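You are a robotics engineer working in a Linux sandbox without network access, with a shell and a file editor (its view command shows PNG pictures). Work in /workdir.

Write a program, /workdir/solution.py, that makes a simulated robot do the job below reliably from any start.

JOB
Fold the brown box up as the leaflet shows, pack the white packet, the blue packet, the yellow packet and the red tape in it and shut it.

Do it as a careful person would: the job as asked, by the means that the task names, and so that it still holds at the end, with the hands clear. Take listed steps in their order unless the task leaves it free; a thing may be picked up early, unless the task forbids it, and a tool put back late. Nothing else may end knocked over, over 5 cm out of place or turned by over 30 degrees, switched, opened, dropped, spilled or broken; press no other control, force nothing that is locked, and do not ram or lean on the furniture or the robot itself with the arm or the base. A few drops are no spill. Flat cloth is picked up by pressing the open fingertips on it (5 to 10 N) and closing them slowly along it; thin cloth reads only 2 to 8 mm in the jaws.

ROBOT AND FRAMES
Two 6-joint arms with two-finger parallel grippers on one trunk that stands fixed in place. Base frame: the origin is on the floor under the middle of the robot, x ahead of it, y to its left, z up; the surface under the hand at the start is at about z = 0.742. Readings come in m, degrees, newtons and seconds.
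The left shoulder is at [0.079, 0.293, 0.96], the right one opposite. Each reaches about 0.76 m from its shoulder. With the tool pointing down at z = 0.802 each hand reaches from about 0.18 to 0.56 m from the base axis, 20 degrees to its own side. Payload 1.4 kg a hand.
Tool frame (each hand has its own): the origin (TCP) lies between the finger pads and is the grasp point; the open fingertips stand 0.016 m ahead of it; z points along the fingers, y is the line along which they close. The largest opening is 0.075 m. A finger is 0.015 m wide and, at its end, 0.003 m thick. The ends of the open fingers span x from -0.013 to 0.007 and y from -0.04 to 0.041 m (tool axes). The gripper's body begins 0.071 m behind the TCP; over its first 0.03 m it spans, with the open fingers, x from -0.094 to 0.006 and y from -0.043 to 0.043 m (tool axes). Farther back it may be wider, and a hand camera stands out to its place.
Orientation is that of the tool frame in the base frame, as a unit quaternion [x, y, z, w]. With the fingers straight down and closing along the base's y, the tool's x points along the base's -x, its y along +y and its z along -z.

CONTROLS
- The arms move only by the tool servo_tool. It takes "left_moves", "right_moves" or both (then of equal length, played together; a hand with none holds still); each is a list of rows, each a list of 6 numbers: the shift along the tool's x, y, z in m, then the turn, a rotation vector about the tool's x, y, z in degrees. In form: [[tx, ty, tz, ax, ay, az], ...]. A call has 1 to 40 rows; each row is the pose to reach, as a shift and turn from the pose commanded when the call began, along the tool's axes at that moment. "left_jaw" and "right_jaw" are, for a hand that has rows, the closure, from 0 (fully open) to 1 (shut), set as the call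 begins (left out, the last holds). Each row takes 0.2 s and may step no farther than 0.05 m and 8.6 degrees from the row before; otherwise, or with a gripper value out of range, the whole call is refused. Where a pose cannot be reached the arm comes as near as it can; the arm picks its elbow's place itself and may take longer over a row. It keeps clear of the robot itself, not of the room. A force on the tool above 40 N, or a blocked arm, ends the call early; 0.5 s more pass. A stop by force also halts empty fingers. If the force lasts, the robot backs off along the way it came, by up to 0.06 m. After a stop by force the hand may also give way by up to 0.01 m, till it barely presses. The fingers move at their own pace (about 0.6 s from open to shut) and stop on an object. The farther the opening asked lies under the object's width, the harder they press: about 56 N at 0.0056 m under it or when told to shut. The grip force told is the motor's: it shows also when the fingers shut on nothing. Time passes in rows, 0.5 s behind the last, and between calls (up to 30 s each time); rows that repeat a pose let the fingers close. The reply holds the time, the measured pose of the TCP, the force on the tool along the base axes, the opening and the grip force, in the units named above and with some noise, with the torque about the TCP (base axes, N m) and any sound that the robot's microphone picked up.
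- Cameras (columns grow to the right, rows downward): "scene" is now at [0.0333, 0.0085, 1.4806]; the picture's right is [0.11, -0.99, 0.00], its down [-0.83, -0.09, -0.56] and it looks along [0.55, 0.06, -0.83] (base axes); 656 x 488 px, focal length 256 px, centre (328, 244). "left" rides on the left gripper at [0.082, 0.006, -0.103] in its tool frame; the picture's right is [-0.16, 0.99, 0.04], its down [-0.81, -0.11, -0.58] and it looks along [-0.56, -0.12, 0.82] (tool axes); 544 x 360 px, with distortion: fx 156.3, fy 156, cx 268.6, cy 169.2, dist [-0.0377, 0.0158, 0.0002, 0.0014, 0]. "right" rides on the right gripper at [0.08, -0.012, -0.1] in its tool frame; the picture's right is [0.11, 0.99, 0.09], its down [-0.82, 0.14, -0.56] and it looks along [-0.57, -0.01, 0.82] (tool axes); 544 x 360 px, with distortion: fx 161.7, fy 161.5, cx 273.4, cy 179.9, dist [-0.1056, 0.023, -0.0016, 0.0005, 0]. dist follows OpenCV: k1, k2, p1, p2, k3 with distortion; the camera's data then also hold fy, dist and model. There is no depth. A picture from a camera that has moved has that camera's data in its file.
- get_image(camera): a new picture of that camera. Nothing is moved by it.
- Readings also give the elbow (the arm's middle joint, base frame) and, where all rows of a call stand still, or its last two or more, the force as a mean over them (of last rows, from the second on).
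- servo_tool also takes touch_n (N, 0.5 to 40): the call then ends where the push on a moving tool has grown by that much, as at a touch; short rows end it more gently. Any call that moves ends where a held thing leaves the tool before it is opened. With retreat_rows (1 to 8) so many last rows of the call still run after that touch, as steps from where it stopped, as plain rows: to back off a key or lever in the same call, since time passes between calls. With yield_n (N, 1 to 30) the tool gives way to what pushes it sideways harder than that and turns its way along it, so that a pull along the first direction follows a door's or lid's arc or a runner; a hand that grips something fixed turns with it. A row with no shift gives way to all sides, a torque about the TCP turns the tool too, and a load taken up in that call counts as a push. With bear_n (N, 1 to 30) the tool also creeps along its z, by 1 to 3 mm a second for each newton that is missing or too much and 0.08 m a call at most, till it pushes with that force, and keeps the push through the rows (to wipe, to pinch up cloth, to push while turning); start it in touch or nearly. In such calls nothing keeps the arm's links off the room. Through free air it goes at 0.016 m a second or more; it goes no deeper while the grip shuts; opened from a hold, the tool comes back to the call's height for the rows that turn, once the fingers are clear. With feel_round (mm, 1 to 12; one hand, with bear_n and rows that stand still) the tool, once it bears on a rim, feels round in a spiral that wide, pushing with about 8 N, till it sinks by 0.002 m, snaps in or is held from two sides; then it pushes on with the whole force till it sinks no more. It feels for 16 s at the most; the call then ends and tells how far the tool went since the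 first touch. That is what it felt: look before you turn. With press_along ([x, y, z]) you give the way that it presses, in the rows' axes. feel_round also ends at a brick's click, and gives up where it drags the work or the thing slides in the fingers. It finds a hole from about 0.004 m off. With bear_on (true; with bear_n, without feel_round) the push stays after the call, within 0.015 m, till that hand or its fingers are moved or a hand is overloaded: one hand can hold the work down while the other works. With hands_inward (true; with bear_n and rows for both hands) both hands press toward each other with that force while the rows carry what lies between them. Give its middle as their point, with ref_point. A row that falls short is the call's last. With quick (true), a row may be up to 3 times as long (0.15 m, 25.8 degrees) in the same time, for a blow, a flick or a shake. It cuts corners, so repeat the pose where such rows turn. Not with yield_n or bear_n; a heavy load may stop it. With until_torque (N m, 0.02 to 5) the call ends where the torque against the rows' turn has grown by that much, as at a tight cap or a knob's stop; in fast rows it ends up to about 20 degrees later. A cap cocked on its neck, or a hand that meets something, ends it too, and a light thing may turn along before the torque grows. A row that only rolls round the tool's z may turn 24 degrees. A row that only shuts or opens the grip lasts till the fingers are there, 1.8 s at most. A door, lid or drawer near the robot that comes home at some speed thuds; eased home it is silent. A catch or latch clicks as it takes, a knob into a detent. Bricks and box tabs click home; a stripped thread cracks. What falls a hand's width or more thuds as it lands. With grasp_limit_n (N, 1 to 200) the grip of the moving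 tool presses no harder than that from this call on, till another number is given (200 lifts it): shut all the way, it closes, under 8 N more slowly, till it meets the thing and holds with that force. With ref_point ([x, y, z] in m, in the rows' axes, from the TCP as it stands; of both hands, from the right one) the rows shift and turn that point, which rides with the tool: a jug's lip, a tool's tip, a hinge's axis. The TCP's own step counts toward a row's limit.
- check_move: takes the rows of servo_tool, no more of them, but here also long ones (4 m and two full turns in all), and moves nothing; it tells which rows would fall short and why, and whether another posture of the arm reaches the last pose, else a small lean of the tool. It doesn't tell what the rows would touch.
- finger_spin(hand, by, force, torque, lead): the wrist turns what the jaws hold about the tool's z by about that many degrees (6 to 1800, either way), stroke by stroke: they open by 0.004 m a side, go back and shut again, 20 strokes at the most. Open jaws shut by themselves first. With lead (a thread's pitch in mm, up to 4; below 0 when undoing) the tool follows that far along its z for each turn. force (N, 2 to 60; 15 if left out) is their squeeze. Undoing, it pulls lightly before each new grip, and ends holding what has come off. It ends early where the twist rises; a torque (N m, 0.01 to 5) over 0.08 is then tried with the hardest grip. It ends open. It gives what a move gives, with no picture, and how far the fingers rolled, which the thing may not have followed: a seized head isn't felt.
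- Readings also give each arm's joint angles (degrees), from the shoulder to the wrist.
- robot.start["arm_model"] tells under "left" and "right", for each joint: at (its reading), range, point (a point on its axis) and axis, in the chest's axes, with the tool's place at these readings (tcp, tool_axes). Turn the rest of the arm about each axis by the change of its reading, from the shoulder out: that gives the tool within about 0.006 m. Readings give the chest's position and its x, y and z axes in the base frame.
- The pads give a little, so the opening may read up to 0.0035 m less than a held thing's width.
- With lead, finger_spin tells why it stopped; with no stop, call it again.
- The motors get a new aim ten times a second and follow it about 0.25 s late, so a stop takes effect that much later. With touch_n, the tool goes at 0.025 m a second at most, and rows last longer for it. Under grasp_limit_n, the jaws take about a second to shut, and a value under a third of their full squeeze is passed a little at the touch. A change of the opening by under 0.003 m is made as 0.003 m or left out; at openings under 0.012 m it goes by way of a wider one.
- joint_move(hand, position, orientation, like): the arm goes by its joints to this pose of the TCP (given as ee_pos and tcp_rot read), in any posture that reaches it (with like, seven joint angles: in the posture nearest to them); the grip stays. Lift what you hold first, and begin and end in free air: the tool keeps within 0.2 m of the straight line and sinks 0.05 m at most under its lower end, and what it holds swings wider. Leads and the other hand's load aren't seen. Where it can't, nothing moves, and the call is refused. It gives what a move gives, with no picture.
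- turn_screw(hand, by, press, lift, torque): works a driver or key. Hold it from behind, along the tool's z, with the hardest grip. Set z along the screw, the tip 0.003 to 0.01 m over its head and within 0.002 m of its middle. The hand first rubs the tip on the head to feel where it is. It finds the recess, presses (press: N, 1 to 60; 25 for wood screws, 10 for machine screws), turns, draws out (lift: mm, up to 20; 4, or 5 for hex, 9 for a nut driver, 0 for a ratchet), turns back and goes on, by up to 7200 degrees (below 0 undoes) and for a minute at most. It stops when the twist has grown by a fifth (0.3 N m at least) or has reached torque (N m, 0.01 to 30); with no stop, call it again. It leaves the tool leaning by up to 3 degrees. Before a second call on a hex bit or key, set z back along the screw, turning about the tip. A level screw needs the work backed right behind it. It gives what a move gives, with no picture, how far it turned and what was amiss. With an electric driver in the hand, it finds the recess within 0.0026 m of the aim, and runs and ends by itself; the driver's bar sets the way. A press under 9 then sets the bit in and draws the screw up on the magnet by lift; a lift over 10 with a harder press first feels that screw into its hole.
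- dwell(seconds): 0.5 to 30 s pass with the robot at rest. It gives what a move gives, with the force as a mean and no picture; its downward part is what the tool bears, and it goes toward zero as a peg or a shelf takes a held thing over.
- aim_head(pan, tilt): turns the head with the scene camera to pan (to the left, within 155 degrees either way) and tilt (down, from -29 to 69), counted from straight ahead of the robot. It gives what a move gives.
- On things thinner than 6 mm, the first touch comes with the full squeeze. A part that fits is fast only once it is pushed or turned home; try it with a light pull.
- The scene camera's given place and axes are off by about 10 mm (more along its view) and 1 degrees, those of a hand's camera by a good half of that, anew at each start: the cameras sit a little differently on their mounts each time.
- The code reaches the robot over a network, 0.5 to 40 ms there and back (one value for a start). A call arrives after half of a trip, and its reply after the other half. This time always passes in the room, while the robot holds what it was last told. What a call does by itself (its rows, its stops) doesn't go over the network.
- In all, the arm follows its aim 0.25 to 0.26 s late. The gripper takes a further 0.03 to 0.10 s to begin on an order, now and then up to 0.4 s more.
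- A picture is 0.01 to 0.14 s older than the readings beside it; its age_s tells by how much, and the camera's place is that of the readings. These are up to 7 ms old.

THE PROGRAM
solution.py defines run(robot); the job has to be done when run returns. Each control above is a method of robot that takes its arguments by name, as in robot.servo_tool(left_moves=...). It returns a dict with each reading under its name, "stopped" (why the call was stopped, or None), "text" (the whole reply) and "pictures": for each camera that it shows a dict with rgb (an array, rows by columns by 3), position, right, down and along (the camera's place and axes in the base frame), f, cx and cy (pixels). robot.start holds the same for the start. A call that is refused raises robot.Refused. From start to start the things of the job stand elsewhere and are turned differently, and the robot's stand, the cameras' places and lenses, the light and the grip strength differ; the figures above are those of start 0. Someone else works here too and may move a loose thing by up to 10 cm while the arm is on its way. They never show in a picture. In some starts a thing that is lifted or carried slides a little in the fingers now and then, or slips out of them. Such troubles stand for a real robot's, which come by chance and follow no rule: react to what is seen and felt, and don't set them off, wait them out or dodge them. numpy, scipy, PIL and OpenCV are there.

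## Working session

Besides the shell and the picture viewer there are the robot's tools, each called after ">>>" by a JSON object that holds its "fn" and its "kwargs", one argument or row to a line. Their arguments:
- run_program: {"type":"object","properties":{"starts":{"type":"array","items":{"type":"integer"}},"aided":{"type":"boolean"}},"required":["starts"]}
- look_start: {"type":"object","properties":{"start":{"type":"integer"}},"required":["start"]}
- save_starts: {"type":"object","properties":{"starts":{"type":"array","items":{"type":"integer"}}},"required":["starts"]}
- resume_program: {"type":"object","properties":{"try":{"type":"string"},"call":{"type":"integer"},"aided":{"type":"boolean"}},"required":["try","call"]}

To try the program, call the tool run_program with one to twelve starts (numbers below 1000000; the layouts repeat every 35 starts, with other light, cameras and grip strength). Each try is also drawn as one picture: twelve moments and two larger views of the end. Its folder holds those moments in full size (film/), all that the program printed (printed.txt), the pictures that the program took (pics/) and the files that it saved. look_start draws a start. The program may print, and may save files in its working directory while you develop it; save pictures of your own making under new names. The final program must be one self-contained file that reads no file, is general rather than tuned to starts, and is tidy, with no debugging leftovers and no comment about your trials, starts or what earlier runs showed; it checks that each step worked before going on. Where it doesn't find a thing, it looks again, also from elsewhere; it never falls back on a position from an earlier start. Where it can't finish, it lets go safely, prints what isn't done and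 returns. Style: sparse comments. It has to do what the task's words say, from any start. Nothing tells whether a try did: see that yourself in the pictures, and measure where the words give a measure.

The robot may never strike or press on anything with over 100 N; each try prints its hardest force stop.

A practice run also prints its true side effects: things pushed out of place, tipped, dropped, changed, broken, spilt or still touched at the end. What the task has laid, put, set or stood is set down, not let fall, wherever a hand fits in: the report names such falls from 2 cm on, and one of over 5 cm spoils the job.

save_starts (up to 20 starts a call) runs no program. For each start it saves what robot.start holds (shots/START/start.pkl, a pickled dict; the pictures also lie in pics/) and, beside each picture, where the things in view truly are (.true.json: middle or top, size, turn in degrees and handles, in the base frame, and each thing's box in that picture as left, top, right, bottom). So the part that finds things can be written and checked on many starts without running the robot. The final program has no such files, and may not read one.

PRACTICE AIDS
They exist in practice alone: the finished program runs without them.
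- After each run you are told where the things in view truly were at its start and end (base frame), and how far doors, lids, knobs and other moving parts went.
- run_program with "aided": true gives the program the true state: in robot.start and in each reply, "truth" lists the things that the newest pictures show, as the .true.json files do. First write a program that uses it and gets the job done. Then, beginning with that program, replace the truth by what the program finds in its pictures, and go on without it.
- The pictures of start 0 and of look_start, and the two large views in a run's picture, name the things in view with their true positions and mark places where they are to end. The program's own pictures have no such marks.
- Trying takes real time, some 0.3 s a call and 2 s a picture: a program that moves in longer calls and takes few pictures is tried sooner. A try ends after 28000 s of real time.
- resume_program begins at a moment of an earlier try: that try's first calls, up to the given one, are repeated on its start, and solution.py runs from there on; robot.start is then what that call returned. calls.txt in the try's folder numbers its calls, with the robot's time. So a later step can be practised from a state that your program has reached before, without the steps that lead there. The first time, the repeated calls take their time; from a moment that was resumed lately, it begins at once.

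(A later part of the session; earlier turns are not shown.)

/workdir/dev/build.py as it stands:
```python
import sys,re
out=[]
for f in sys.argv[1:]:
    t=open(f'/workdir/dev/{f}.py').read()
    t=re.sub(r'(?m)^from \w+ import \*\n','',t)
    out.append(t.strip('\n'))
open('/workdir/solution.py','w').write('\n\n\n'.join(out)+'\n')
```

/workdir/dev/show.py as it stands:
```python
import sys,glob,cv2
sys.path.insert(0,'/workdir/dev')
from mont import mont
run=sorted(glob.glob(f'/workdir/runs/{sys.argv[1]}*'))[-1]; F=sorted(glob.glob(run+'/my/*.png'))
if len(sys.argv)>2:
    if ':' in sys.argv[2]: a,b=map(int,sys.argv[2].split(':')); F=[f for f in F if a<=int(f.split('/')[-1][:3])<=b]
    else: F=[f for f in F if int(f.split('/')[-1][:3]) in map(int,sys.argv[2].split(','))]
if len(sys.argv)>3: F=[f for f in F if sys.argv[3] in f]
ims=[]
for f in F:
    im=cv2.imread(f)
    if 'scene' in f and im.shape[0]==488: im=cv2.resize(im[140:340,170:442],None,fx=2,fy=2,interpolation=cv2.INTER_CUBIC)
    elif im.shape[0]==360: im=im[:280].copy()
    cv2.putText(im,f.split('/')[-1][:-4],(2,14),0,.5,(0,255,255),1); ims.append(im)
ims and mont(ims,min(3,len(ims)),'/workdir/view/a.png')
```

```bash
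cd /workdir && ls dev && wc -l dev/*.py && cat dev/b.sh dev/last.sh
```

```text
arm.py
arm0.py
b.sh
body.py
build.py
cal1.pkl
cal1.py
cal2.py
cal3.py
cal4.pkl
cam.py
carton.py
dbg.py
fold.py
geo.py
kin.py
last.sh
mont.py
plan.py
rig0.py
show.py
t1.py
t10.py
t2.py
t3.py
t4.py
t5.py
t6.py
t7.py
t8.py
t9.py
vis0.py
x1.py
x2.py
x3.py
x4.py
x_cal.py
  121 dev/arm.py
   51 dev/arm0.py
   59 dev/body.py
    7 dev/build.py
   72 dev/cal1.py
   45 dev/cal2.py
   37 dev/cal3.py
   11 dev/cam.py
   86 dev/carton.py
   86 dev/dbg.py
  310 dev/fold.py
   20 dev/geo.py
   77 dev/kin.py
    8 dev/mont.py
  195 dev/plan.py
  158 dev/rig0.py
   15 dev/show.py
   23 dev/t1.py
   11 dev/t10.py
   29 dev/t2.py
   14 dev/t3.py
    9 dev/t4.py
   13 dev/t5.py
   16 dev/t6.py
   14 dev/t7.py
   34 dev/t8.py
   34 dev/t9.py
  158 dev/vis0.py
   33 dev/x1.py
   22 dev/x2.py
   18 dev/x3.py
    9 dev/x4.py
   48 dev/x_cal.py
 1843 total
cd /workdir/dev; python3 build.py kin arm body carton vis0 rig0 plan fold dbg $1 && python3 -m pyflakes /workdir/solution.py 2>/dev/null | head; python3 -c "import ast;ast.parse(open('/workdir/solution.py').read())"
cd /workdir; d=$(ls -d runs/* | tail -1); cat $d/log.txt | cut -c1-220; python3 dev/show.py $(basename $d) $@
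```

```bash
cd /workdir/dev && cat kin.py arm.py body.py carton.py
```

```text
from itertools import product

import cv2
import numpy as np
from scipy import ndimage
from scipy.optimize import least_squares
from scipy.spatial import ConvexHull
from scipy.spatial.distance import cdist
from scipy.spatial.transform import Rotation

MM = 0.001
EX, EY, UP = np.eye(3)


class Failed(Exception):
    pass


# ---------------------------------------------------------------- geometry


def unit(v):
    v = np.asarray(v, float)
    return v / np.maximum(np.linalg.norm(v, axis=-1, keepdims=True), 1e-12)


def sind(degrees):
    return np.sin(np.radians(degrees))


def cosd(degrees):
    return np.cos(np.radians(degrees))


def turn(vector):
    """Rotation matrix of a rotation vector in degrees."""
    return cv2.Rodrigues(np.radians(np.asarray(vector, float)))[0]


def turn_vector(matrix):
    return Rotation.from_matrix(matrix).as_rotvec(degrees=True)


def frame(position=(0, 0, 0), axes=np.eye(3)):
    pose = np.eye(4)
    pose[:3, :3], pose[:3, 3] = axes, position
    return pose


def invert(pose):
    return frame(-pose[:3, :3].T @ pose[:3, 3], pose[:3, :3].T)


def apply(pose, points):
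    return np.asarray(points, float) @ pose[:3, :3].T + pose[:3, 3]


def about(point, axis, degrees):
    """The motion that turns about a line."""
    axes = turn(np.asarray(axis, float) * degrees)
    return frame(point - axes @ point, axes)


def nudge(six):
    """A small motion, from three shifts in mm and three turns in degrees."""
    return frame(np.asarray(six[:3]) * MM, turn(six[3:6]))


def blend(a, b, share):
    spin = turn_vector(a[:3, :3].T @ b[:3, :3])
    return frame(a[:3, 3] + share * (b[:3, 3] - a[:3, 3]), a[:3, :3] @ turn(share * spin))


def gap(a, b):
    """Distance (m) and angle (degrees) between two poses."""
    cosine = (np.trace(a[:3, :3].T @ b[:3, :3]) - 1) / 2
    return np.linalg.norm(a[:3, 3] - b[:3, 3]), np.degrees(np.arccos(np.clip(cosine, -1, 1)))
from kin import *

# ---------------------------------------------------------------- arms

JOINTS = [0, 1, 3, 4, 5, 6]
SQUARE = np.array([0.0, 0.0, 90.0, 90.0, 90.0, 0.0])
STRAIGHTEST = 32.0
DOWN = np.diag([-1.0, 1.0, -1.0])
TIP = frame([0, 0, 0.016])
SAG = np.array([0, 0.07, 0.02, 0.5, 0.5, 0.5])  # degrees per N m
SOFTNESS = np.degrees(1 / np.array([80.0, 80, 80, 10, 10, 10]))
FRICTION = np.array([0.17, 0.38, 0.26, 0.2, 0.2, 0.2])  # degrees of lag


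class Arm:
    """One arm with its calibration. Its poses are those of the point between the fingertips."""

    def __init__(self, name, model, chest):
        self.name = name
        self.range = np.array(model["range"])[JOINTS]
        self.range[2, 0] = STRAIGHTEST
        self.points, self.axes = [], []
        pose = frame(chest)
        for j, angle in zip(JOINTS, SQUARE):
            point, axis = np.array(model["point"][j]), unit(model["axis"][j])
            self.points.append(apply(pose, point))
            self.axes.append(np.round(pose[:3, :3] @ axis))
            pose = pose @ about(point, axis, angle - model["at"][j])
        tool_axes = np.round(pose[:3, :3] @ np.array(model["tool_axes"]).T)
        self.tool = frame(apply(pose, model["tcp"]), tool_axes) @ TIP
        self.wrist = np.array([*self.points[3][:2], self.points[4][2]])
        self.offsets, self.foot, self.mount = np.zeros(6), np.eye(4), np.eye(4)
        self.shift = np.zeros(3)
        self.aim = self.read = self.goal = None
        self.push, self.lead = np.zeros(6), np.zeros(6)
        self.opening, self.force = 0.075, np.zeros(3)

    def links(self, angles):
        poses, pose = [], np.eye(4)
        for point, axis, angle in zip(self.points, self.axes, angles - SQUARE):
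            pose = pose @ about(point, axis, angle)
            poses.append(pose)
        return poses

    def forward(self, angles):
        return self.links(angles)[-1] @ self.tool

    def inverse(self, pose):
        """Joint angles for a pose, and their least distance from a limit."""
        foot, shoulder, elbow, fore = self.points[:4]
        motion = pose @ invert(self.tool)
        wrist = apply(motion, self.wrist) - foot
        heading = np.arctan2(wrist[1], wrist[0])
        m = turn(-np.degrees(heading) * UP) @ motion[:3, :3]
        pitch, roll = np.arctan2(m[0, 2], m[2, 2]), np.arctan2(m[1, 0], m[1, 1])
        lean = -np.arcsin(np.clip(m[1, 2], -1, 1))
        drop = fore[2] - self.wrist[2]
        out = np.hypot(*wrist[:2]) + drop * np.sin(pitch) - (shoulder - foot)[0]
        high = wrist[2] + drop * np.cos(pitch) - (shoulder - foot)[2]
        upper, lower = np.linalg.norm(elbow - shoulder), np.linalg.norm(fore - elbow)
        cosine = (out ** 2 + high ** 2 - upper ** 2 - lower ** 2) / (2 * upper * lower)
        bend = np.arccos(np.clip(cosine, -1, 1))
        first = np.arctan2(out, high) - np.arctan2(lower * np.sin(bend), upper + lower * np.cos(bend))
        second = bend + np.arctan2((fore - elbow)[2], (fore - elbow)[0])
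        angles = np.degrees([heading * self.axes[0][2], first, second, np.pi + pitch - first - second,
                             np.pi / 2 + lean * self.axes[4][0], roll * self.axes[5][2]])
        return angles, self.margin(angles) - 200 * max(cosine - 1, 0)

    def margin(self, angles):
        return min(np.min(angles - self.range[:, 0]), np.min(self.range[:, 1] - angles))

    def sag(self, angles):
        links, p = self.links(angles), self.points
        middles = [p[0], (p[1] + p[2]) / 2, (p[2] + p[3]) / 2, p[3] + [0.02, 0, -0.05], self.wrist,
                   self.wrist + [-0.01, 0, -0.08]]
        weights = 9.8 * np.array([0, 1.4, 1.0, 0.45, 0.35, 0.6])
        places = np.array([apply(link, middle) for link, middle in zip(links, middles)])
        torques = np.zeros(6)
        for j, link in enumerate(links):
            lever, axis = weights[j:] @ (places[j:] - apply(link, p[j])), link[:3, :3] @ self.axes[j]
            torques[j] = lever[0] * axis[1] - lever[1] * axis[0]
        return SAG * torques

    def base(self, angles):
        """The readings' error as a whole. Its shift dwindles as the arm gets straight."""
        outward = abs(self.shift @ turn(angles[0] * self.axes[0])[:, 0]) / MM
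        return frame(self.shift * min(1, 0.415 * max(angles[2] - 14, 1) / max(outward, 0.1))) @ self.foot

    def to_true(self, read, push=np.zeros(6)):
        angles = self.inverse(read)[0]
        give = SAG * self.torques(angles, push) if np.any(push) else 0
        return self.base(angles) @ self.forward(angles + self.offsets + self.sag(angles) - give)

    def solve(self, pose):
        """The links' true angles for a pose, and their distance from a limit."""
        angles = self.inverse(frame(-self.shift) @ pose)[0]
        for _ in range(2):
            angles, margin = self.inverse(invert(self.base(angles)) @ pose)
        return angles, min(margin, self.margin(angles - self.offsets))

    def torques(self, angles, push):
        links = self.links(angles)
        tip = (links[-1] @ self.tool)[:3, 3]
        return np.array([(np.cross(tip - apply(link, point), push[:3]) + push[3:]) @ link[:3, :3] @ axis
                         for link, point, axis in zip(links, self.points, self.axes)])

    def motors(self, pose, push=np.zeros(6)):
        """The motors' angles for a pose, and what must be added to them to push with a force."""
        angles = self.solve(pose)[0]
        give = self.torques(angles, push) * (SOFTNESS + SAG) if np.any(push) else 0
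        return angles - self.offsets - self.sag(angles), give

    def lack(self):
        """The push that the fingertips lack to be at their goal."""
        angles = self.solve(self.goal)[0]
        levers = np.array([self.torques(angles, way) for way in np.eye(6)[:3]])
        return np.r_[np.linalg.solve(levers * np.radians(SOFTNESS) @ levers.T, (self.goal - self.pose)[:3, 3]), 0, 0, 0]

    @property
    def pose(self):
        return self.to_true(self.read, self.push)
from arm import *

# ---------------------------------------------------------------- the robot's shape


def corners(xs, ys, zs):
    return np.array([[x, y, z] for x in xs for y in ys for z in zs], float)


FINGER = np.vstack([corners((-7.5, 7.5), (0, 3), [0]), corners((-60, 7.5), (0, 22), [-72])]) * MM
PALM = np.vstack([corners((-94, 7), (-48, 48), (-87, -112)), corners((-88, 7), (-22, 22), [-70])]) * MM
KNUCKLE = np.vstack([corners((-44, 7.5), (0, 17), [-48]), corners((-90, 7.5), (0, 26), (-70, -87))]) * MM
CAMERA = np.vstack([corners((66, 100), (-20, 20), (-104, -140)), corners([0], (-12, 12), (-125, -150))]) * MM
TRUNK = np.array([[[-0.1, -0.43, 0.79], [0.152, 0.43, 0.862]]] +
                 [[[-0.02, y - 0.06, 0.86], [0.125, y + 0.06, 0.99]] for y in (-0.293, 0.293)])


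class Solid:
    def __init__(self, points):
        self.points, self.planes = points, np.unique(ConvexHull(points).equations.round(6), axis=0)

    def distance(self, points):
        return np.min((points @ self.planes[:, :3].T + self.planes[:, 3]).max(1), initial=1)


JAW_PARTS, HAND_PARTS = [Solid(FINGER), Solid(KNUCKLE)], [Solid(PALM), Solid(CAMERA)]


class Shape:
    """An arm in one posture: its hand as convex solids, the rest as a chain of balls."""

    RADII = np.r_[[0.042] * 7, [0.04] * 7, [0.036] * 6]

    def __init__(self, arm, angles, opening, base=np.eye(4)):
        links = base @ np.array(arm.links(angles))
        self.pose, self.opening = links[5] @ arm.tool, opening
        shoulder, elbow, fore = (apply(links[j], arm.points[j]) for j in (1, 2, 3))
        wrist, palm = apply(links[3], arm.wrist), apply(self.pose, [-0.044, 0, -0.135])
        self.balls = np.vstack([np.linspace(shoulder, elbow, 7),
                                np.linspace(apply(links[2], arm.points[2] + [0.03, 0, 0.055]), fore, 7),
                                np.linspace(wrist, palm, 3), apply(links[3], arm.wrist + [[0, 0, 0.035], [0.035, 0, 0], [0.03, 0, 0.04]])])
        jaw = np.vstack([FINGER, KNUCKLE]) + EY * opening / 2
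        self.corners = apply(self.pose, np.vstack([jaw[:4], jaw[:4] * [1, -1, 1], jaw[4:], jaw[4:] * [1, -1, 1], PALM, CAMERA]))

    def distance(self, points, fingers=True):
        local = apply(invert(self.pose), points)
        local = local[np.linalg.norm(local - [0, 0, -0.08], axis=1) < 0.18]
        folded = np.c_[local[:, 0], np.abs(local[:, 1]) - self.opening / 2, local[:, 2]]
        return min(*(part.distance(local) for part in HAND_PARTS), *(part.distance(folded) for part in JAW_PARTS[not fingers:]),
                   np.min(cdist(points, self.balls) - self.RADII, initial=1))

    def from_trunk(self):
        points = np.vstack([self.corners, self.balls[10:]])[:, None]
        away = np.linalg.norm(points - np.clip(points, TRUNK[:, 0], TRUNK[:, 1]), axis=2).min(1)
        return np.min(away - np.r_[np.zeros(len(self.corners)), self.RADII[10:]])

    def from_arm(self, other):
        return min(self.distance(other.corners), other.distance(self.corners),
                   self.distance(other.balls) - 0.04, other.distance(self.balls) - 0.04)
from body import *

# ---------------------------------------------------------------- the box

CARD = 3.0


def mirrored(half):
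    return np.vstack([half, (np.array(half) * [-1, 1])[::-1]])


def rim(polygon, step=5):
    """Points (mm) along a counter-clockwise polygon, with the directions of its edges."""
    points, ways = [], []
    for a, b in zip(polygon, np.roll(polygon, -1, 0)):
        count = int(np.linalg.norm(b - a) / step)
        for k in range(count if count > 1 else 0):
            points.append([*(a + (b - a) * (k + 0.5) / count), 0])
            ways.append([*unit(b - a), 0])
    return np.array(points), np.array(ways)


class Panel:
    """A part of the blank, in mm as it lies flat. Its hinge's frame has x along the crease and y out into the panel."""

    def __init__(self, parent, crease, out, outline):
        self.parent, self.outline = parent, np.array(outline, float)
        self.hinge = frame(np.r_[crease, 0] * MM, np.stack([np.cross(out, UP), out, UP], 1))
        self.length = np.max((self.outline - crease) @ out[:2])
        edges = np.roll(self.outline, -1, 0) - self.outline
        normals = unit(edges[:, ::-1] * [1, -1])
        self.lines = np.c_[normals, -(normals * self.outline).sum(1)]
        grid = corners(*(np.arange(a, b, 12) for a, b in zip(self.outline.min(0), self.outline.max(0))), [0])
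        self.points = np.vstack([rim(self.outline, 8)[0], np.c_[self.outline, 0 * edges[:, 0]],
                                 grid[self.outside(grid) < -5]]) * MM

    def outside(self, points):
        return (points[..., :2] @ self.lines[:, :2].T + self.lines[:, 2]).max(-1)


def cut_blank():
    panels = {
        "floor": Panel(None, (0, 0), EY, mirrored([[91.5, -96.6], [91.5, 96.6]])),
        "front wall": Panel("floor", (0, -96.6), -EY, mirrored([[93, -147.7], [93, -96.6]])),
        "wall top": Panel("front wall", (0, -147.7), -EY, mirrored([[88.7, -154.3], [88.7, -147.7]])),
        "inner wall": Panel("wall top", (0, -154.3), -EY, mirrored([[86.3, -205], [88.7, -154.3]])),
        "back wall": Panel("floor", (0, 96.6), EY, mirrored([[92, 96.6], [92, 147.6]])),
        "lid": Panel("back wall", (0, 147.6), EY, mirrored([[87.5, 147.6], [87.5, 330]])),
        "flap": Panel("lid", (0, 330), EY, mirrored([[83.5, 330], [71, 373]]))}
    for side, sign in (("right ", 1), ("left ", -1)):
        for name, parent, crease, out, outline in (
                ("side", "floor", (91.5, 0), EX, [[91.5, -93], [142.5, -93], [142.5, 93], [91.5, 93]]),
                ("front ear", side + "side", (118, -93), -EY, [[94.5, -154.5], [130, -154.5], [141, -133], [141, -93], [94.5, -93]]),
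                ("back ear", side + "side", (118, 93), EY, [[94.5, 93], [141, 93], [141, 131], [130, 151], [94.5, 151]]),
                ("wing", "lid", (87.5, 253), EX, [[87.5, 152], [100, 157], [112, 168], [122, 182], [131, 200], [131, 307], [87.5, 323]])):
            flip = np.array([sign, 1])
            panels[side + name] = Panel(parent, crease * flip, out * [sign, 1, 1], (outline * flip)[::sign])
    return panels


PANELS = cut_blank()


class Carton:
    """The box: the pose of its floor and the angles of its creases."""

    def __init__(self, pose, angles=None):
        self.pose, self.angles, self.frames = pose, {**dict.fromkeys(PANELS, 0.0), **(angles or {})}, {None: pose}
        for name, panel in PANELS.items():
            self.frames[name] = self.frames[panel.parent] @ about(panel.hinge[:3, 3], panel.hinge[:3, 0], self.angles[name])

    def bent(self, angles):
        return Carton(self.pose, {**self.angles, **angles})

    def moved(self, motion):
        return Carton(motion @ self.pose, self.angles)

    def crease(self, name):
        """A panel's hinge, length and angle. The two creases of the wall's top count as one."""
        panel = PANELS["wall top" if name == "inner wall" else name]
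        hinge = self.frames[panel.parent] @ panel.hinge
        edge = apply(invert(hinge) @ self.frames[name] @ PANELS[name].hinge, PANELS[name].length * MM * EY) / MM
        return hinge, np.hypot(*edge[1:]), np.degrees(np.arctan2(-edge[1], edge[2])) + 90

    def cloud(self, names=PANELS):
        return np.vstack([np.zeros((0, 3))] + [apply(self.frames[name], PANELS[name].points) for name in names])
```

```bash
cd /workdir/dev && cat vis0.py rig0.py
```

```text
from carton import *

# ---------------------------------------------------------------- pictures


class View:
    """A picture with its camera."""

    def __init__(self, picture):
        self.rgb = np.asarray(picture["rgb"], np.float32)
        self.focal = np.array([picture["f"], picture.get("fy", picture["f"])])
        self.centre = np.array([picture["cx"], picture["cy"]]) - 0.5
        self.dist = np.array(picture.get("dist", np.zeros(5)), float)
        u, _, v = np.linalg.svd(np.stack([picture["right"], picture["down"], picture["along"]], 1))
        self.given = self.pose = frame(picture["position"], u @ v)
        self.arm = self.hand = self.angles = None
        self.hidden = np.zeros(self.rgb.shape[:2], np.uint8)

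    def pixels(self, local):
        depth = np.maximum(local[..., 2], 1e-3)
        x, y = local[..., 0] / depth, local[..., 1] / depth
        k1, k2, p1, p2, k3 = self.dist
        r = np.minimum(x * x + y * y, 9)
        scale = 1 + r * (k1 + r * (k2 + r * k3))
        return self.centre + self.focal * np.stack([x * scale + 2 * p1 * x * y + p2 * (r + 2 * x * x),
                                                    y * scale + 2 * p2 * x * y + p1 * (r + 2 * y * y)], -1)

    def project(self, points):
        return self.pixels(apply(invert(self.pose), points))

    def shows(self, local, border=4):
        pixels = self.pixels(local)
        framed = np.all((pixels > border) & (pixels < np.array(self.rgb.shape[1::-1]) - border), -1)
        return framed & (local[..., 2] > 0.02) & (np.hypot(local[..., 0], local[..., 1]) < 2 * local[..., 2])


def sample(image, pixels):
    pixels = np.asarray(pixels, np.float32)
    if pixels.ndim == 2:
        return sample(image, pixels[None])[0]
    return cv2.remap(image, pixels[..., 0], pixels[..., 1], cv2.INTER_LINEAR, borderMode=cv2.BORDER_REPLICATE)


OUTLINE = mirrored([
    [32, -205], [34, -208], [66, -208], [68, -205], [86.3, -205], [88.7, -154.5], [130, -154.5], [141, -133],
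    [141, -93], [142.5, -93], [142.5, 93], [141, 93], [141, 131], [130, 151], [88, 152], [100, 157], [112, 168],
    [122, 182], [131, 200], [131, 307], [88, 323], [83.5, 330], [71, 373]])


def top_view(view, height, x_range, y_range, step):
    xs, ys = np.meshgrid(np.arange(*x_range, step), np.arange(*y_range, step), indexing="ij")
    points = np.stack([xs, ys, np.full_like(xs, height)], -1)
    return sample(view.rgb, view.project(points)), points


def search_blank(view, height):
    """The rough pose of the flat blank anywhere in the view, and how well its outline matches."""
    step = 0.004
    image, points = top_view(view, height, (-0.2, 1.1), (-0.95, 0.85), step)
    warmth = cv2.GaussianBlur((image[..., 0] - image[..., 2]) / (image.sum(2) + 30), (0, 0), 1.5)
    slope = np.stack(np.gradient(warmth), -1)
    slope /= np.linalg.norm(slope, axis=2, keepdims=True) + 0.01
    edge, ways = rim(OUTLINE, 8)
    middle, best = np.array([0, 80, 0]), (-1, None)
    for yaw in range(0, 360, 2):
        axes = turn(yaw * UP)
        cells = np.round((edge - middle) @ axes.T * MM / step).astype(int) + 80
        score = sum(slope[i:i - 161, j:j - 161] @ inward[:2].astype(np.float32)
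                    for (i, j, _), inward in zip(cells, np.cross(UP, ways) @ axes.T)) / len(cells)
        i, j = np.unravel_index(score.argmax(), score.shape)
        if score[i, j] > best[0]:
            best = score[i, j], frame(points[i + 80, j + 80] - axes @ middle * MM, axes)
    return best[1], best[0]


def trace_blank(view, box, reaches):
    """Fits the flat blank's outline. Gives its pose in the camera's frame with the covariance, or None."""
    pose = invert(view.pose) @ box
    inner = apply(pose, [[x, y, 0] for x in np.linspace(-0.06, 0.06, 9) for y in np.linspace(-0.15, 0.3, 30)])
    if view.shows(inner).sum() < 20:
        return None
    colours = sample(view.rgb, view.pixels(inner[view.shows(inner)]))
    card = np.median(colours[colours.sum(1) >= 0.6 * np.percentile(colours.sum(1), 85)], 0)
    warmth = (view.rgb[..., 0] - view.rgb[..., 2]) / max(card[0] - card[2], 20)
    points, ways = rim(OUTLINE)
    points = (points + 1.5 * UP) * MM
    for reach in reaches:
        local = apply(pose, points)
        pixels = view.pixels(local)
        along = unit(view.pixels(apply(pose, points + ways * MM)) - pixels)
        normals = along[:, ::-1] * [-1, 1]
        steps = np.arange(-reach - 2, reach + 2.1, 0.5)
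        lines = pixels[:, None] + steps[:, None] * normals[:, None]
        profile = sum(sample(warmth, lines + k * along[:, None]) for k in (-1, 0, 1)) / 3
        fall = -2 * ndimage.gaussian_filter1d(profile, 1.5, axis=1, order=1)
        peak, row = fall[:, 4:-4].argmax(1) + 4, np.arange(len(points))
        before, top, after = fall[row, peak - 1], fall[row, peak], fall[row, peak + 1]
        shift = steps[peak] + 0.25 * np.clip((before - after) / (before - 2 * top + after - 1e-9), -2, 2)
        found = pixels + shift[:, None] * normals
        good = view.shows(local) & (top > 0.1) & (top >= before) & (top >= after) & (sample(view.hidden, found) == 0)
        if good.sum() < 60:
            return None
        trace = points[good], found[good], normals[good]
        fit = least_squares(lambda x: np.r_[misfit(view, nudge(x) @ pose, trace), x[:3] * reach * 0.03],
                            np.zeros(6), loss="cauchy", f_scale=max(reach / 6, 0.4))
        pose = nudge(fit.x) @ pose
    close = np.abs(misfit(view, pose, trace)) < 0.7
    if close.sum() < max(60, 0.6 * (view.shows(local) & (sample(view.hidden, pixels) == 0)).sum()):
        return None
    slopes = np.stack([misfit(view, nudge(0.1 * e) @ pose, trace) - misfit(view, pose, trace) for e in np.eye(6)], 1)
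    return pose, np.linalg.inv(100 * slopes[close].T @ slopes[close])


def misfit(view, pose, trace):
    points, found, normals = trace
    return ((view.pixels(apply(pose, points)) - found) * normals).sum(1)


def six(pose):
    return np.r_[pose[:3, 3] / MM, turn_vector(pose[:3, :3])]


PLAY = np.array([0.12, 0.06, 0.06, 0.15, 0.15, 0.2])


def calibrate(arms, box, traced):
    """Fits the arms' errors, the cameras' mounts and the blank's pose to the traced views."""
    arm_spread = [0.6, 0.6, 0.5, 3, 2, 4, 3, 4, 9, 0.4, 0.3, 0.3, 20, 20, 10, 0.3, 0.6, 0.05]
    spread = np.array(2 * arm_spread + [8, 8, 18, 1, 1, 1] + [40, 40, 15, 5])

    def camera(view, head, play=0):
        arm = view.arm
        if arm is None:
            return view.given @ head
        return arm.base(view.angles) @ arm.forward(view.angles + arm.offsets + play) @ arm.bracket @ arm.mount

    weights = []
    for view, (_, doubt) in traced:
        still = camera(view, np.eye(4))
        moves = np.array([six(invert(camera(view, np.eye(4), play)) @ still) for play in np.diag(PLAY)])
        weights.append(np.linalg.cholesky(np.linalg.inv(doubt + moves.T @ moves)).T)

    def misses(x):
        x = x * spread
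        for arm, part in zip(arms, (x[:18], x[18:36])):
            foot = frame(arm.points[0] - 0.03 * UP)
            arm.offsets, arm.mount, arm.shift = part[:6], nudge(part[6:12]), part[12:15] * MM
            arm.foot = foot @ frame(axes=turn(part[15:] - 0.65 * EY)) @ invert(foot)
        head, place = nudge(x[36:42]), box @ nudge([*x[42:45], 0, 0, x[45]])
        return head, place, np.array([weight @ six(invert(camera(view, head)) @ place @ invert(seen))
                                      for weight, (view, (seen, _)) in zip(weights, traced)])

    def residuals(x):
        seen, homes = misses(x)[2].ravel(), [frame([0.35, arm.points[0][1], 0.85], DOWN) for arm in arms]
        return np.concatenate([seen, x] + [(arm.to_true(home) - home)[:3, 3] / 0.006 for arm, home in zip(arms, homes)])

    x = least_squares(residuals, np.zeros(len(spread)), loss="soft_l1", f_scale=3).x
    return *misses(x), x * spread
from vis0 import *

# ---------------------------------------------------------------- robot

SEEN_FINGER = np.array([[3, 0, 0], [-4, 0, 0], [3, 3, 0], [-4, 3, 0], [8, 0, -70], [8, 34, -70], [-35, 0, -70], [-35, 28, -70], [5, 5, -90], [-60, 0, -90]]) * MM
SEEN_PALM = np.array([[x, y, z] for x in (-94, 8) for y in (-48, 48) for z in (-85, -125)]) * MM


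class Rig:
    def __init__(self, robot):
        self.robot = robot
        start = robot.start
        self.arms = [Arm(name, start["arm_model"][name], start["chest position"]) for name in ("left", "right")]
        self.left, self.right = self.arms
        self.head = np.eye(4)
        self.note(start)
        for arm in self.arms:
            arm.aim = arm.goal = arm.read
            arm.bracket = invert(arm.read) @ View(start["pictures"][arm.name]).given

    def note(self, reply):
        for arm in self.arms:
            axes = Rotation.from_quat(reply[arm.name + "_tcp_rot"]).as_matrix()
            arm.read = frame(reply[arm.name + "_ee_pos"], axes) @ TIP
            arm.opening, arm.force = reply[arm.name + "_opening"], np.array(reply[arm.name + "_wrist_force"])
        return reply

    def look(self, arm=None):
        name = arm.name if arm else "scene"
        view = View(self.robot.get_image(camera=name)["pictures"][name])
        if arm is None:
            view.pose = view.given @ self.head
            return view
        read = view.given @ invert(arm.bracket)
        angles = arm.inverse(read)[0]
        view.arm, view.bracket, view.angles = arm, arm.bracket, angles + arm.sag(angles)
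        view.pose = arm.to_true(read) @ arm.bracket @ arm.mount
        to_camera = invert(arm.bracket @ arm.mount)
        for body in (SEEN_PALM, SEEN_FINGER + EY * arm.opening / 2, (SEEN_FINGER + EY * arm.opening / 2) * [1, -1, 1]):
            cv2.fillConvexPoly(view.hidden, cv2.convexHull(view.pixels(apply(to_camera, body)).astype(np.int32)), 1)
        view.hidden = cv2.dilate(view.hidden, np.ones((15, 15), np.uint8))
        return view

    def jump(self, arm, pose):
        tcp = arm.forward(arm.motors(pose)[0]) @ invert(TIP)
        self.note(self.robot.joint_move(hand=arm.name, position=tcp[:3, 3].tolist(),
                                        orientation=Rotation.from_matrix(tcp[:3, :3]).as_quat().tolist()))
        arm.aim, arm.goal = tcp @ TIP, pose

    def send(self, rows, jaws=None, **options):
        """Plays rows of motor-side poses."""
        count = max(len(r) for r in rows.values())
        rows = {arm: r + [r[-1]] * (count - len(r)) for arm, r in rows.items()}
        for first in range(0, count, 40):
            call = dict(options)
            for arm, poses in rows.items():
                steps = [TIP @ invert(arm.aim) @ pose @ invert(TIP) for pose in poses[first:first + 40]]
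                call[arm.name + "_moves"] = [[*map(float, s[:3, 3]), *map(float, turn_vector(s[:3, :3]))] for s in steps]
                if jaws and arm in jaws:
                    call[arm.name + "_jaw"] = float(np.clip(1 - jaws[arm] / 0.075, 0, 1))
            reply = self.note(self.robot.servo_tool(**call))
            short = reply["stopped"] or "out of reach" in reply["text"]
            for arm, poses in rows.items():
                arm.aim = poses[first:first + 40][-1]
            for arm in self.arms if reply["stopped"] else rows if short else ():
                arm.aim, arm.goal, arm.push = arm.read, arm.pose, np.zeros(6)
            self.robot.moved(self, {a: p[first:first + 40] for a, p in rows.items()}, reply)
            if short:
                break
        return reply

    def move(self, paths, speed=0.08, jaws=None, wait=0, **options):
        """Moves the fingertips in straight lines. A path's entry is a pose, or a pose with the force to push with."""
        paths = {arm: [(arm.goal, arm.push)] + [w if isinstance(w, tuple) else (w, np.zeros(6))
                                                for w in (p if isinstance(p, list) else [p])] for arm, p in paths.items()}
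        rows, last = {arm: [] for arm in paths}, {arm: arm.motors(arm.goal)[0] for arm in paths}
        for k in range(1, max(map(len, paths.values()))):
            legs = {arm: (*p[min(k - 1, len(p) - 1)], *p[min(k, len(p) - 1)]) for arm, p in paths.items()}
            count = int(1 + max(max(gap(a, b)[0] / (0.2 * speed), gap(a, b)[1] / 7 + np.linalg.norm(f - g) / 4)
                                for a, f, b, g in legs.values()))
            for arm, (a, f, b, g) in legs.items():
                for share in np.arange(1, count + 1) / count:
                    arm.goal, arm.push = blend(a, b, share), f + share * (g - f)
                    angles, give = arm.motors(arm.goal, arm.push)
                    arm.lead, last[arm] = np.clip(arm.lead + 2 * (angles - last[arm]), -FRICTION, FRICTION), angles
                    rows[arm].append(arm.forward(angles + give + arm.lead))
        return self.send({arm: r + r[-1:] * wait for arm, r in rows.items()}, jaws, **options)

    def swing(self, arm, pose, route=(), opening=None):
        """Moves by the joints, through the postures of a route."""
        stops = [arm.inverse(arm.aim)[0], *(angles - arm.offsets for angles in route), arm.motors(pose)[0]]
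        arm.goal, arm.push, arm.lead = pose, np.zeros(6), np.clip(stops[-1] - stops[-2], -FRICTION, FRICTION)
        stops[-1], rows = stops[-1] + arm.lead, []
        for a, b in zip(stops, stops[1:]):
            for count in range(1, 200):
                poses = [arm.forward(angles) for angles in np.linspace(a, b, count + 1)]
                if all(np.all(np.less(gap(p, q), (0.035, 8))) for p, q in zip(poses, poses[1:])):
                    break
            rows += poses[1:] + poses[-1:]
        return self.send({arm: rows}, None if opening is None else {arm: opening})

    def settle(self, arm, pose, within=0.001, tries=3):
        for _ in range(tries):
            miss = pose[:3, 3] - arm.pose[:3, 3]
            if np.linalg.norm(miss) < within:
                break
            self.move({arm: frame(miss) @ arm.goal}, wait=1)

    def parked(self, arm):
        side = 1 if arm is self.left else -1
        return frame([0.2, 0.52 * side, 1.0], turn(UP * 55 * side) @ DOWN)

    def survey_poses(self, arm, box):
        """Poses that show the blank to the hand's camera with the joints set as differently as may be."""
        random, found = np.random.default_rng(0), []
        edge = apply(box, rim(OUTLINE, 15)[0] * MM)
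        for _ in range(4000):
            place = apply(box, random.uniform([-0.1, -0.22, 0.09], [0.15, 0.3, 0.17]))
            heading = np.degrees(np.arctan2(*(place - arm.points[0])[1::-1]))
            pitch, lean, roll = random.uniform([-55, -40, -95], [15, 40, 95])
            pose = frame(place, turn(heading * UP) @ turn(pitch * EY) @ turn(lean * EX) @ turn(roll * UP) @ DOWN)
            seen = apply(invert(pose @ arm.bracket), edge)
            x, y = (seen[:, :2] / np.maximum(seen[:, 2:], 1e-3)).T
            if np.mean((np.abs(x) < 1.5) & (y > -0.95) & (y < np.where(np.abs(x) > 0.9, 0.8, 0))) < 0.6:
                continue
            angles, margin = arm.inverse(pose)
            if margin > 6 and apply(pose, [-0.044, 0, -0.18])[0] > 0.2:
                found.append((angles / [20, 25, 30, 25, 25, 60], pose))
            if len(found) == 80:
                break
        chosen = found[:1]
        while len(chosen) < min(7, len(found)):
            chosen.append(max(found, key=lambda f: min(np.linalg.norm(f[0] - c[0]) for c in chosen)))
        return [pose for _, pose in sorted(chosen, key=lambda c: c[0][5])]

    def survey(self):
        for arm in self.arms:
            self.jump(arm, self.parked(arm))
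        self.robot.aim_head(pan=-15, tilt=60)
        scene = self.look()
        box, score = search_blank(scene, 0.7435)
        views = [scene]
        for arm in self.arms:
            for pose in self.survey_poses(arm, box):
                self.swing(arm, pose)
                views.append(self.look(arm))
            self.swing(arm, self.parked(arm))
        for reaches in ((30, 25, 16, 10, 6, 3, 2), (12, 6, 3, 2, 2)):
            traced = [(view, trace_blank(self.place(view), box, reaches if view.arm else (5, 3, 2))) for view in views]
            self.head, box, misses, x = calibrate(self.arms, box, [t for t in traced if t[1]])
        self.box, self.table = Carton(box), box[2, 3] - CARD / 2 * MM
        log('survey', sum(t[1] is not None for t in traced), np.abs(misses).max(), '\n', x[:18], '\n', x[18:36], '\n', x[36:42], box[:3, 3] * 1000, turn_vector(box[:3, :3]))

    def place(self, view):
        arm = view.arm
        view.pose = view.given @ self.head if arm is None else \
            arm.to_true(view.given @ invert(arm.bracket)) @ arm.bracket @ arm.mount
        return view
```

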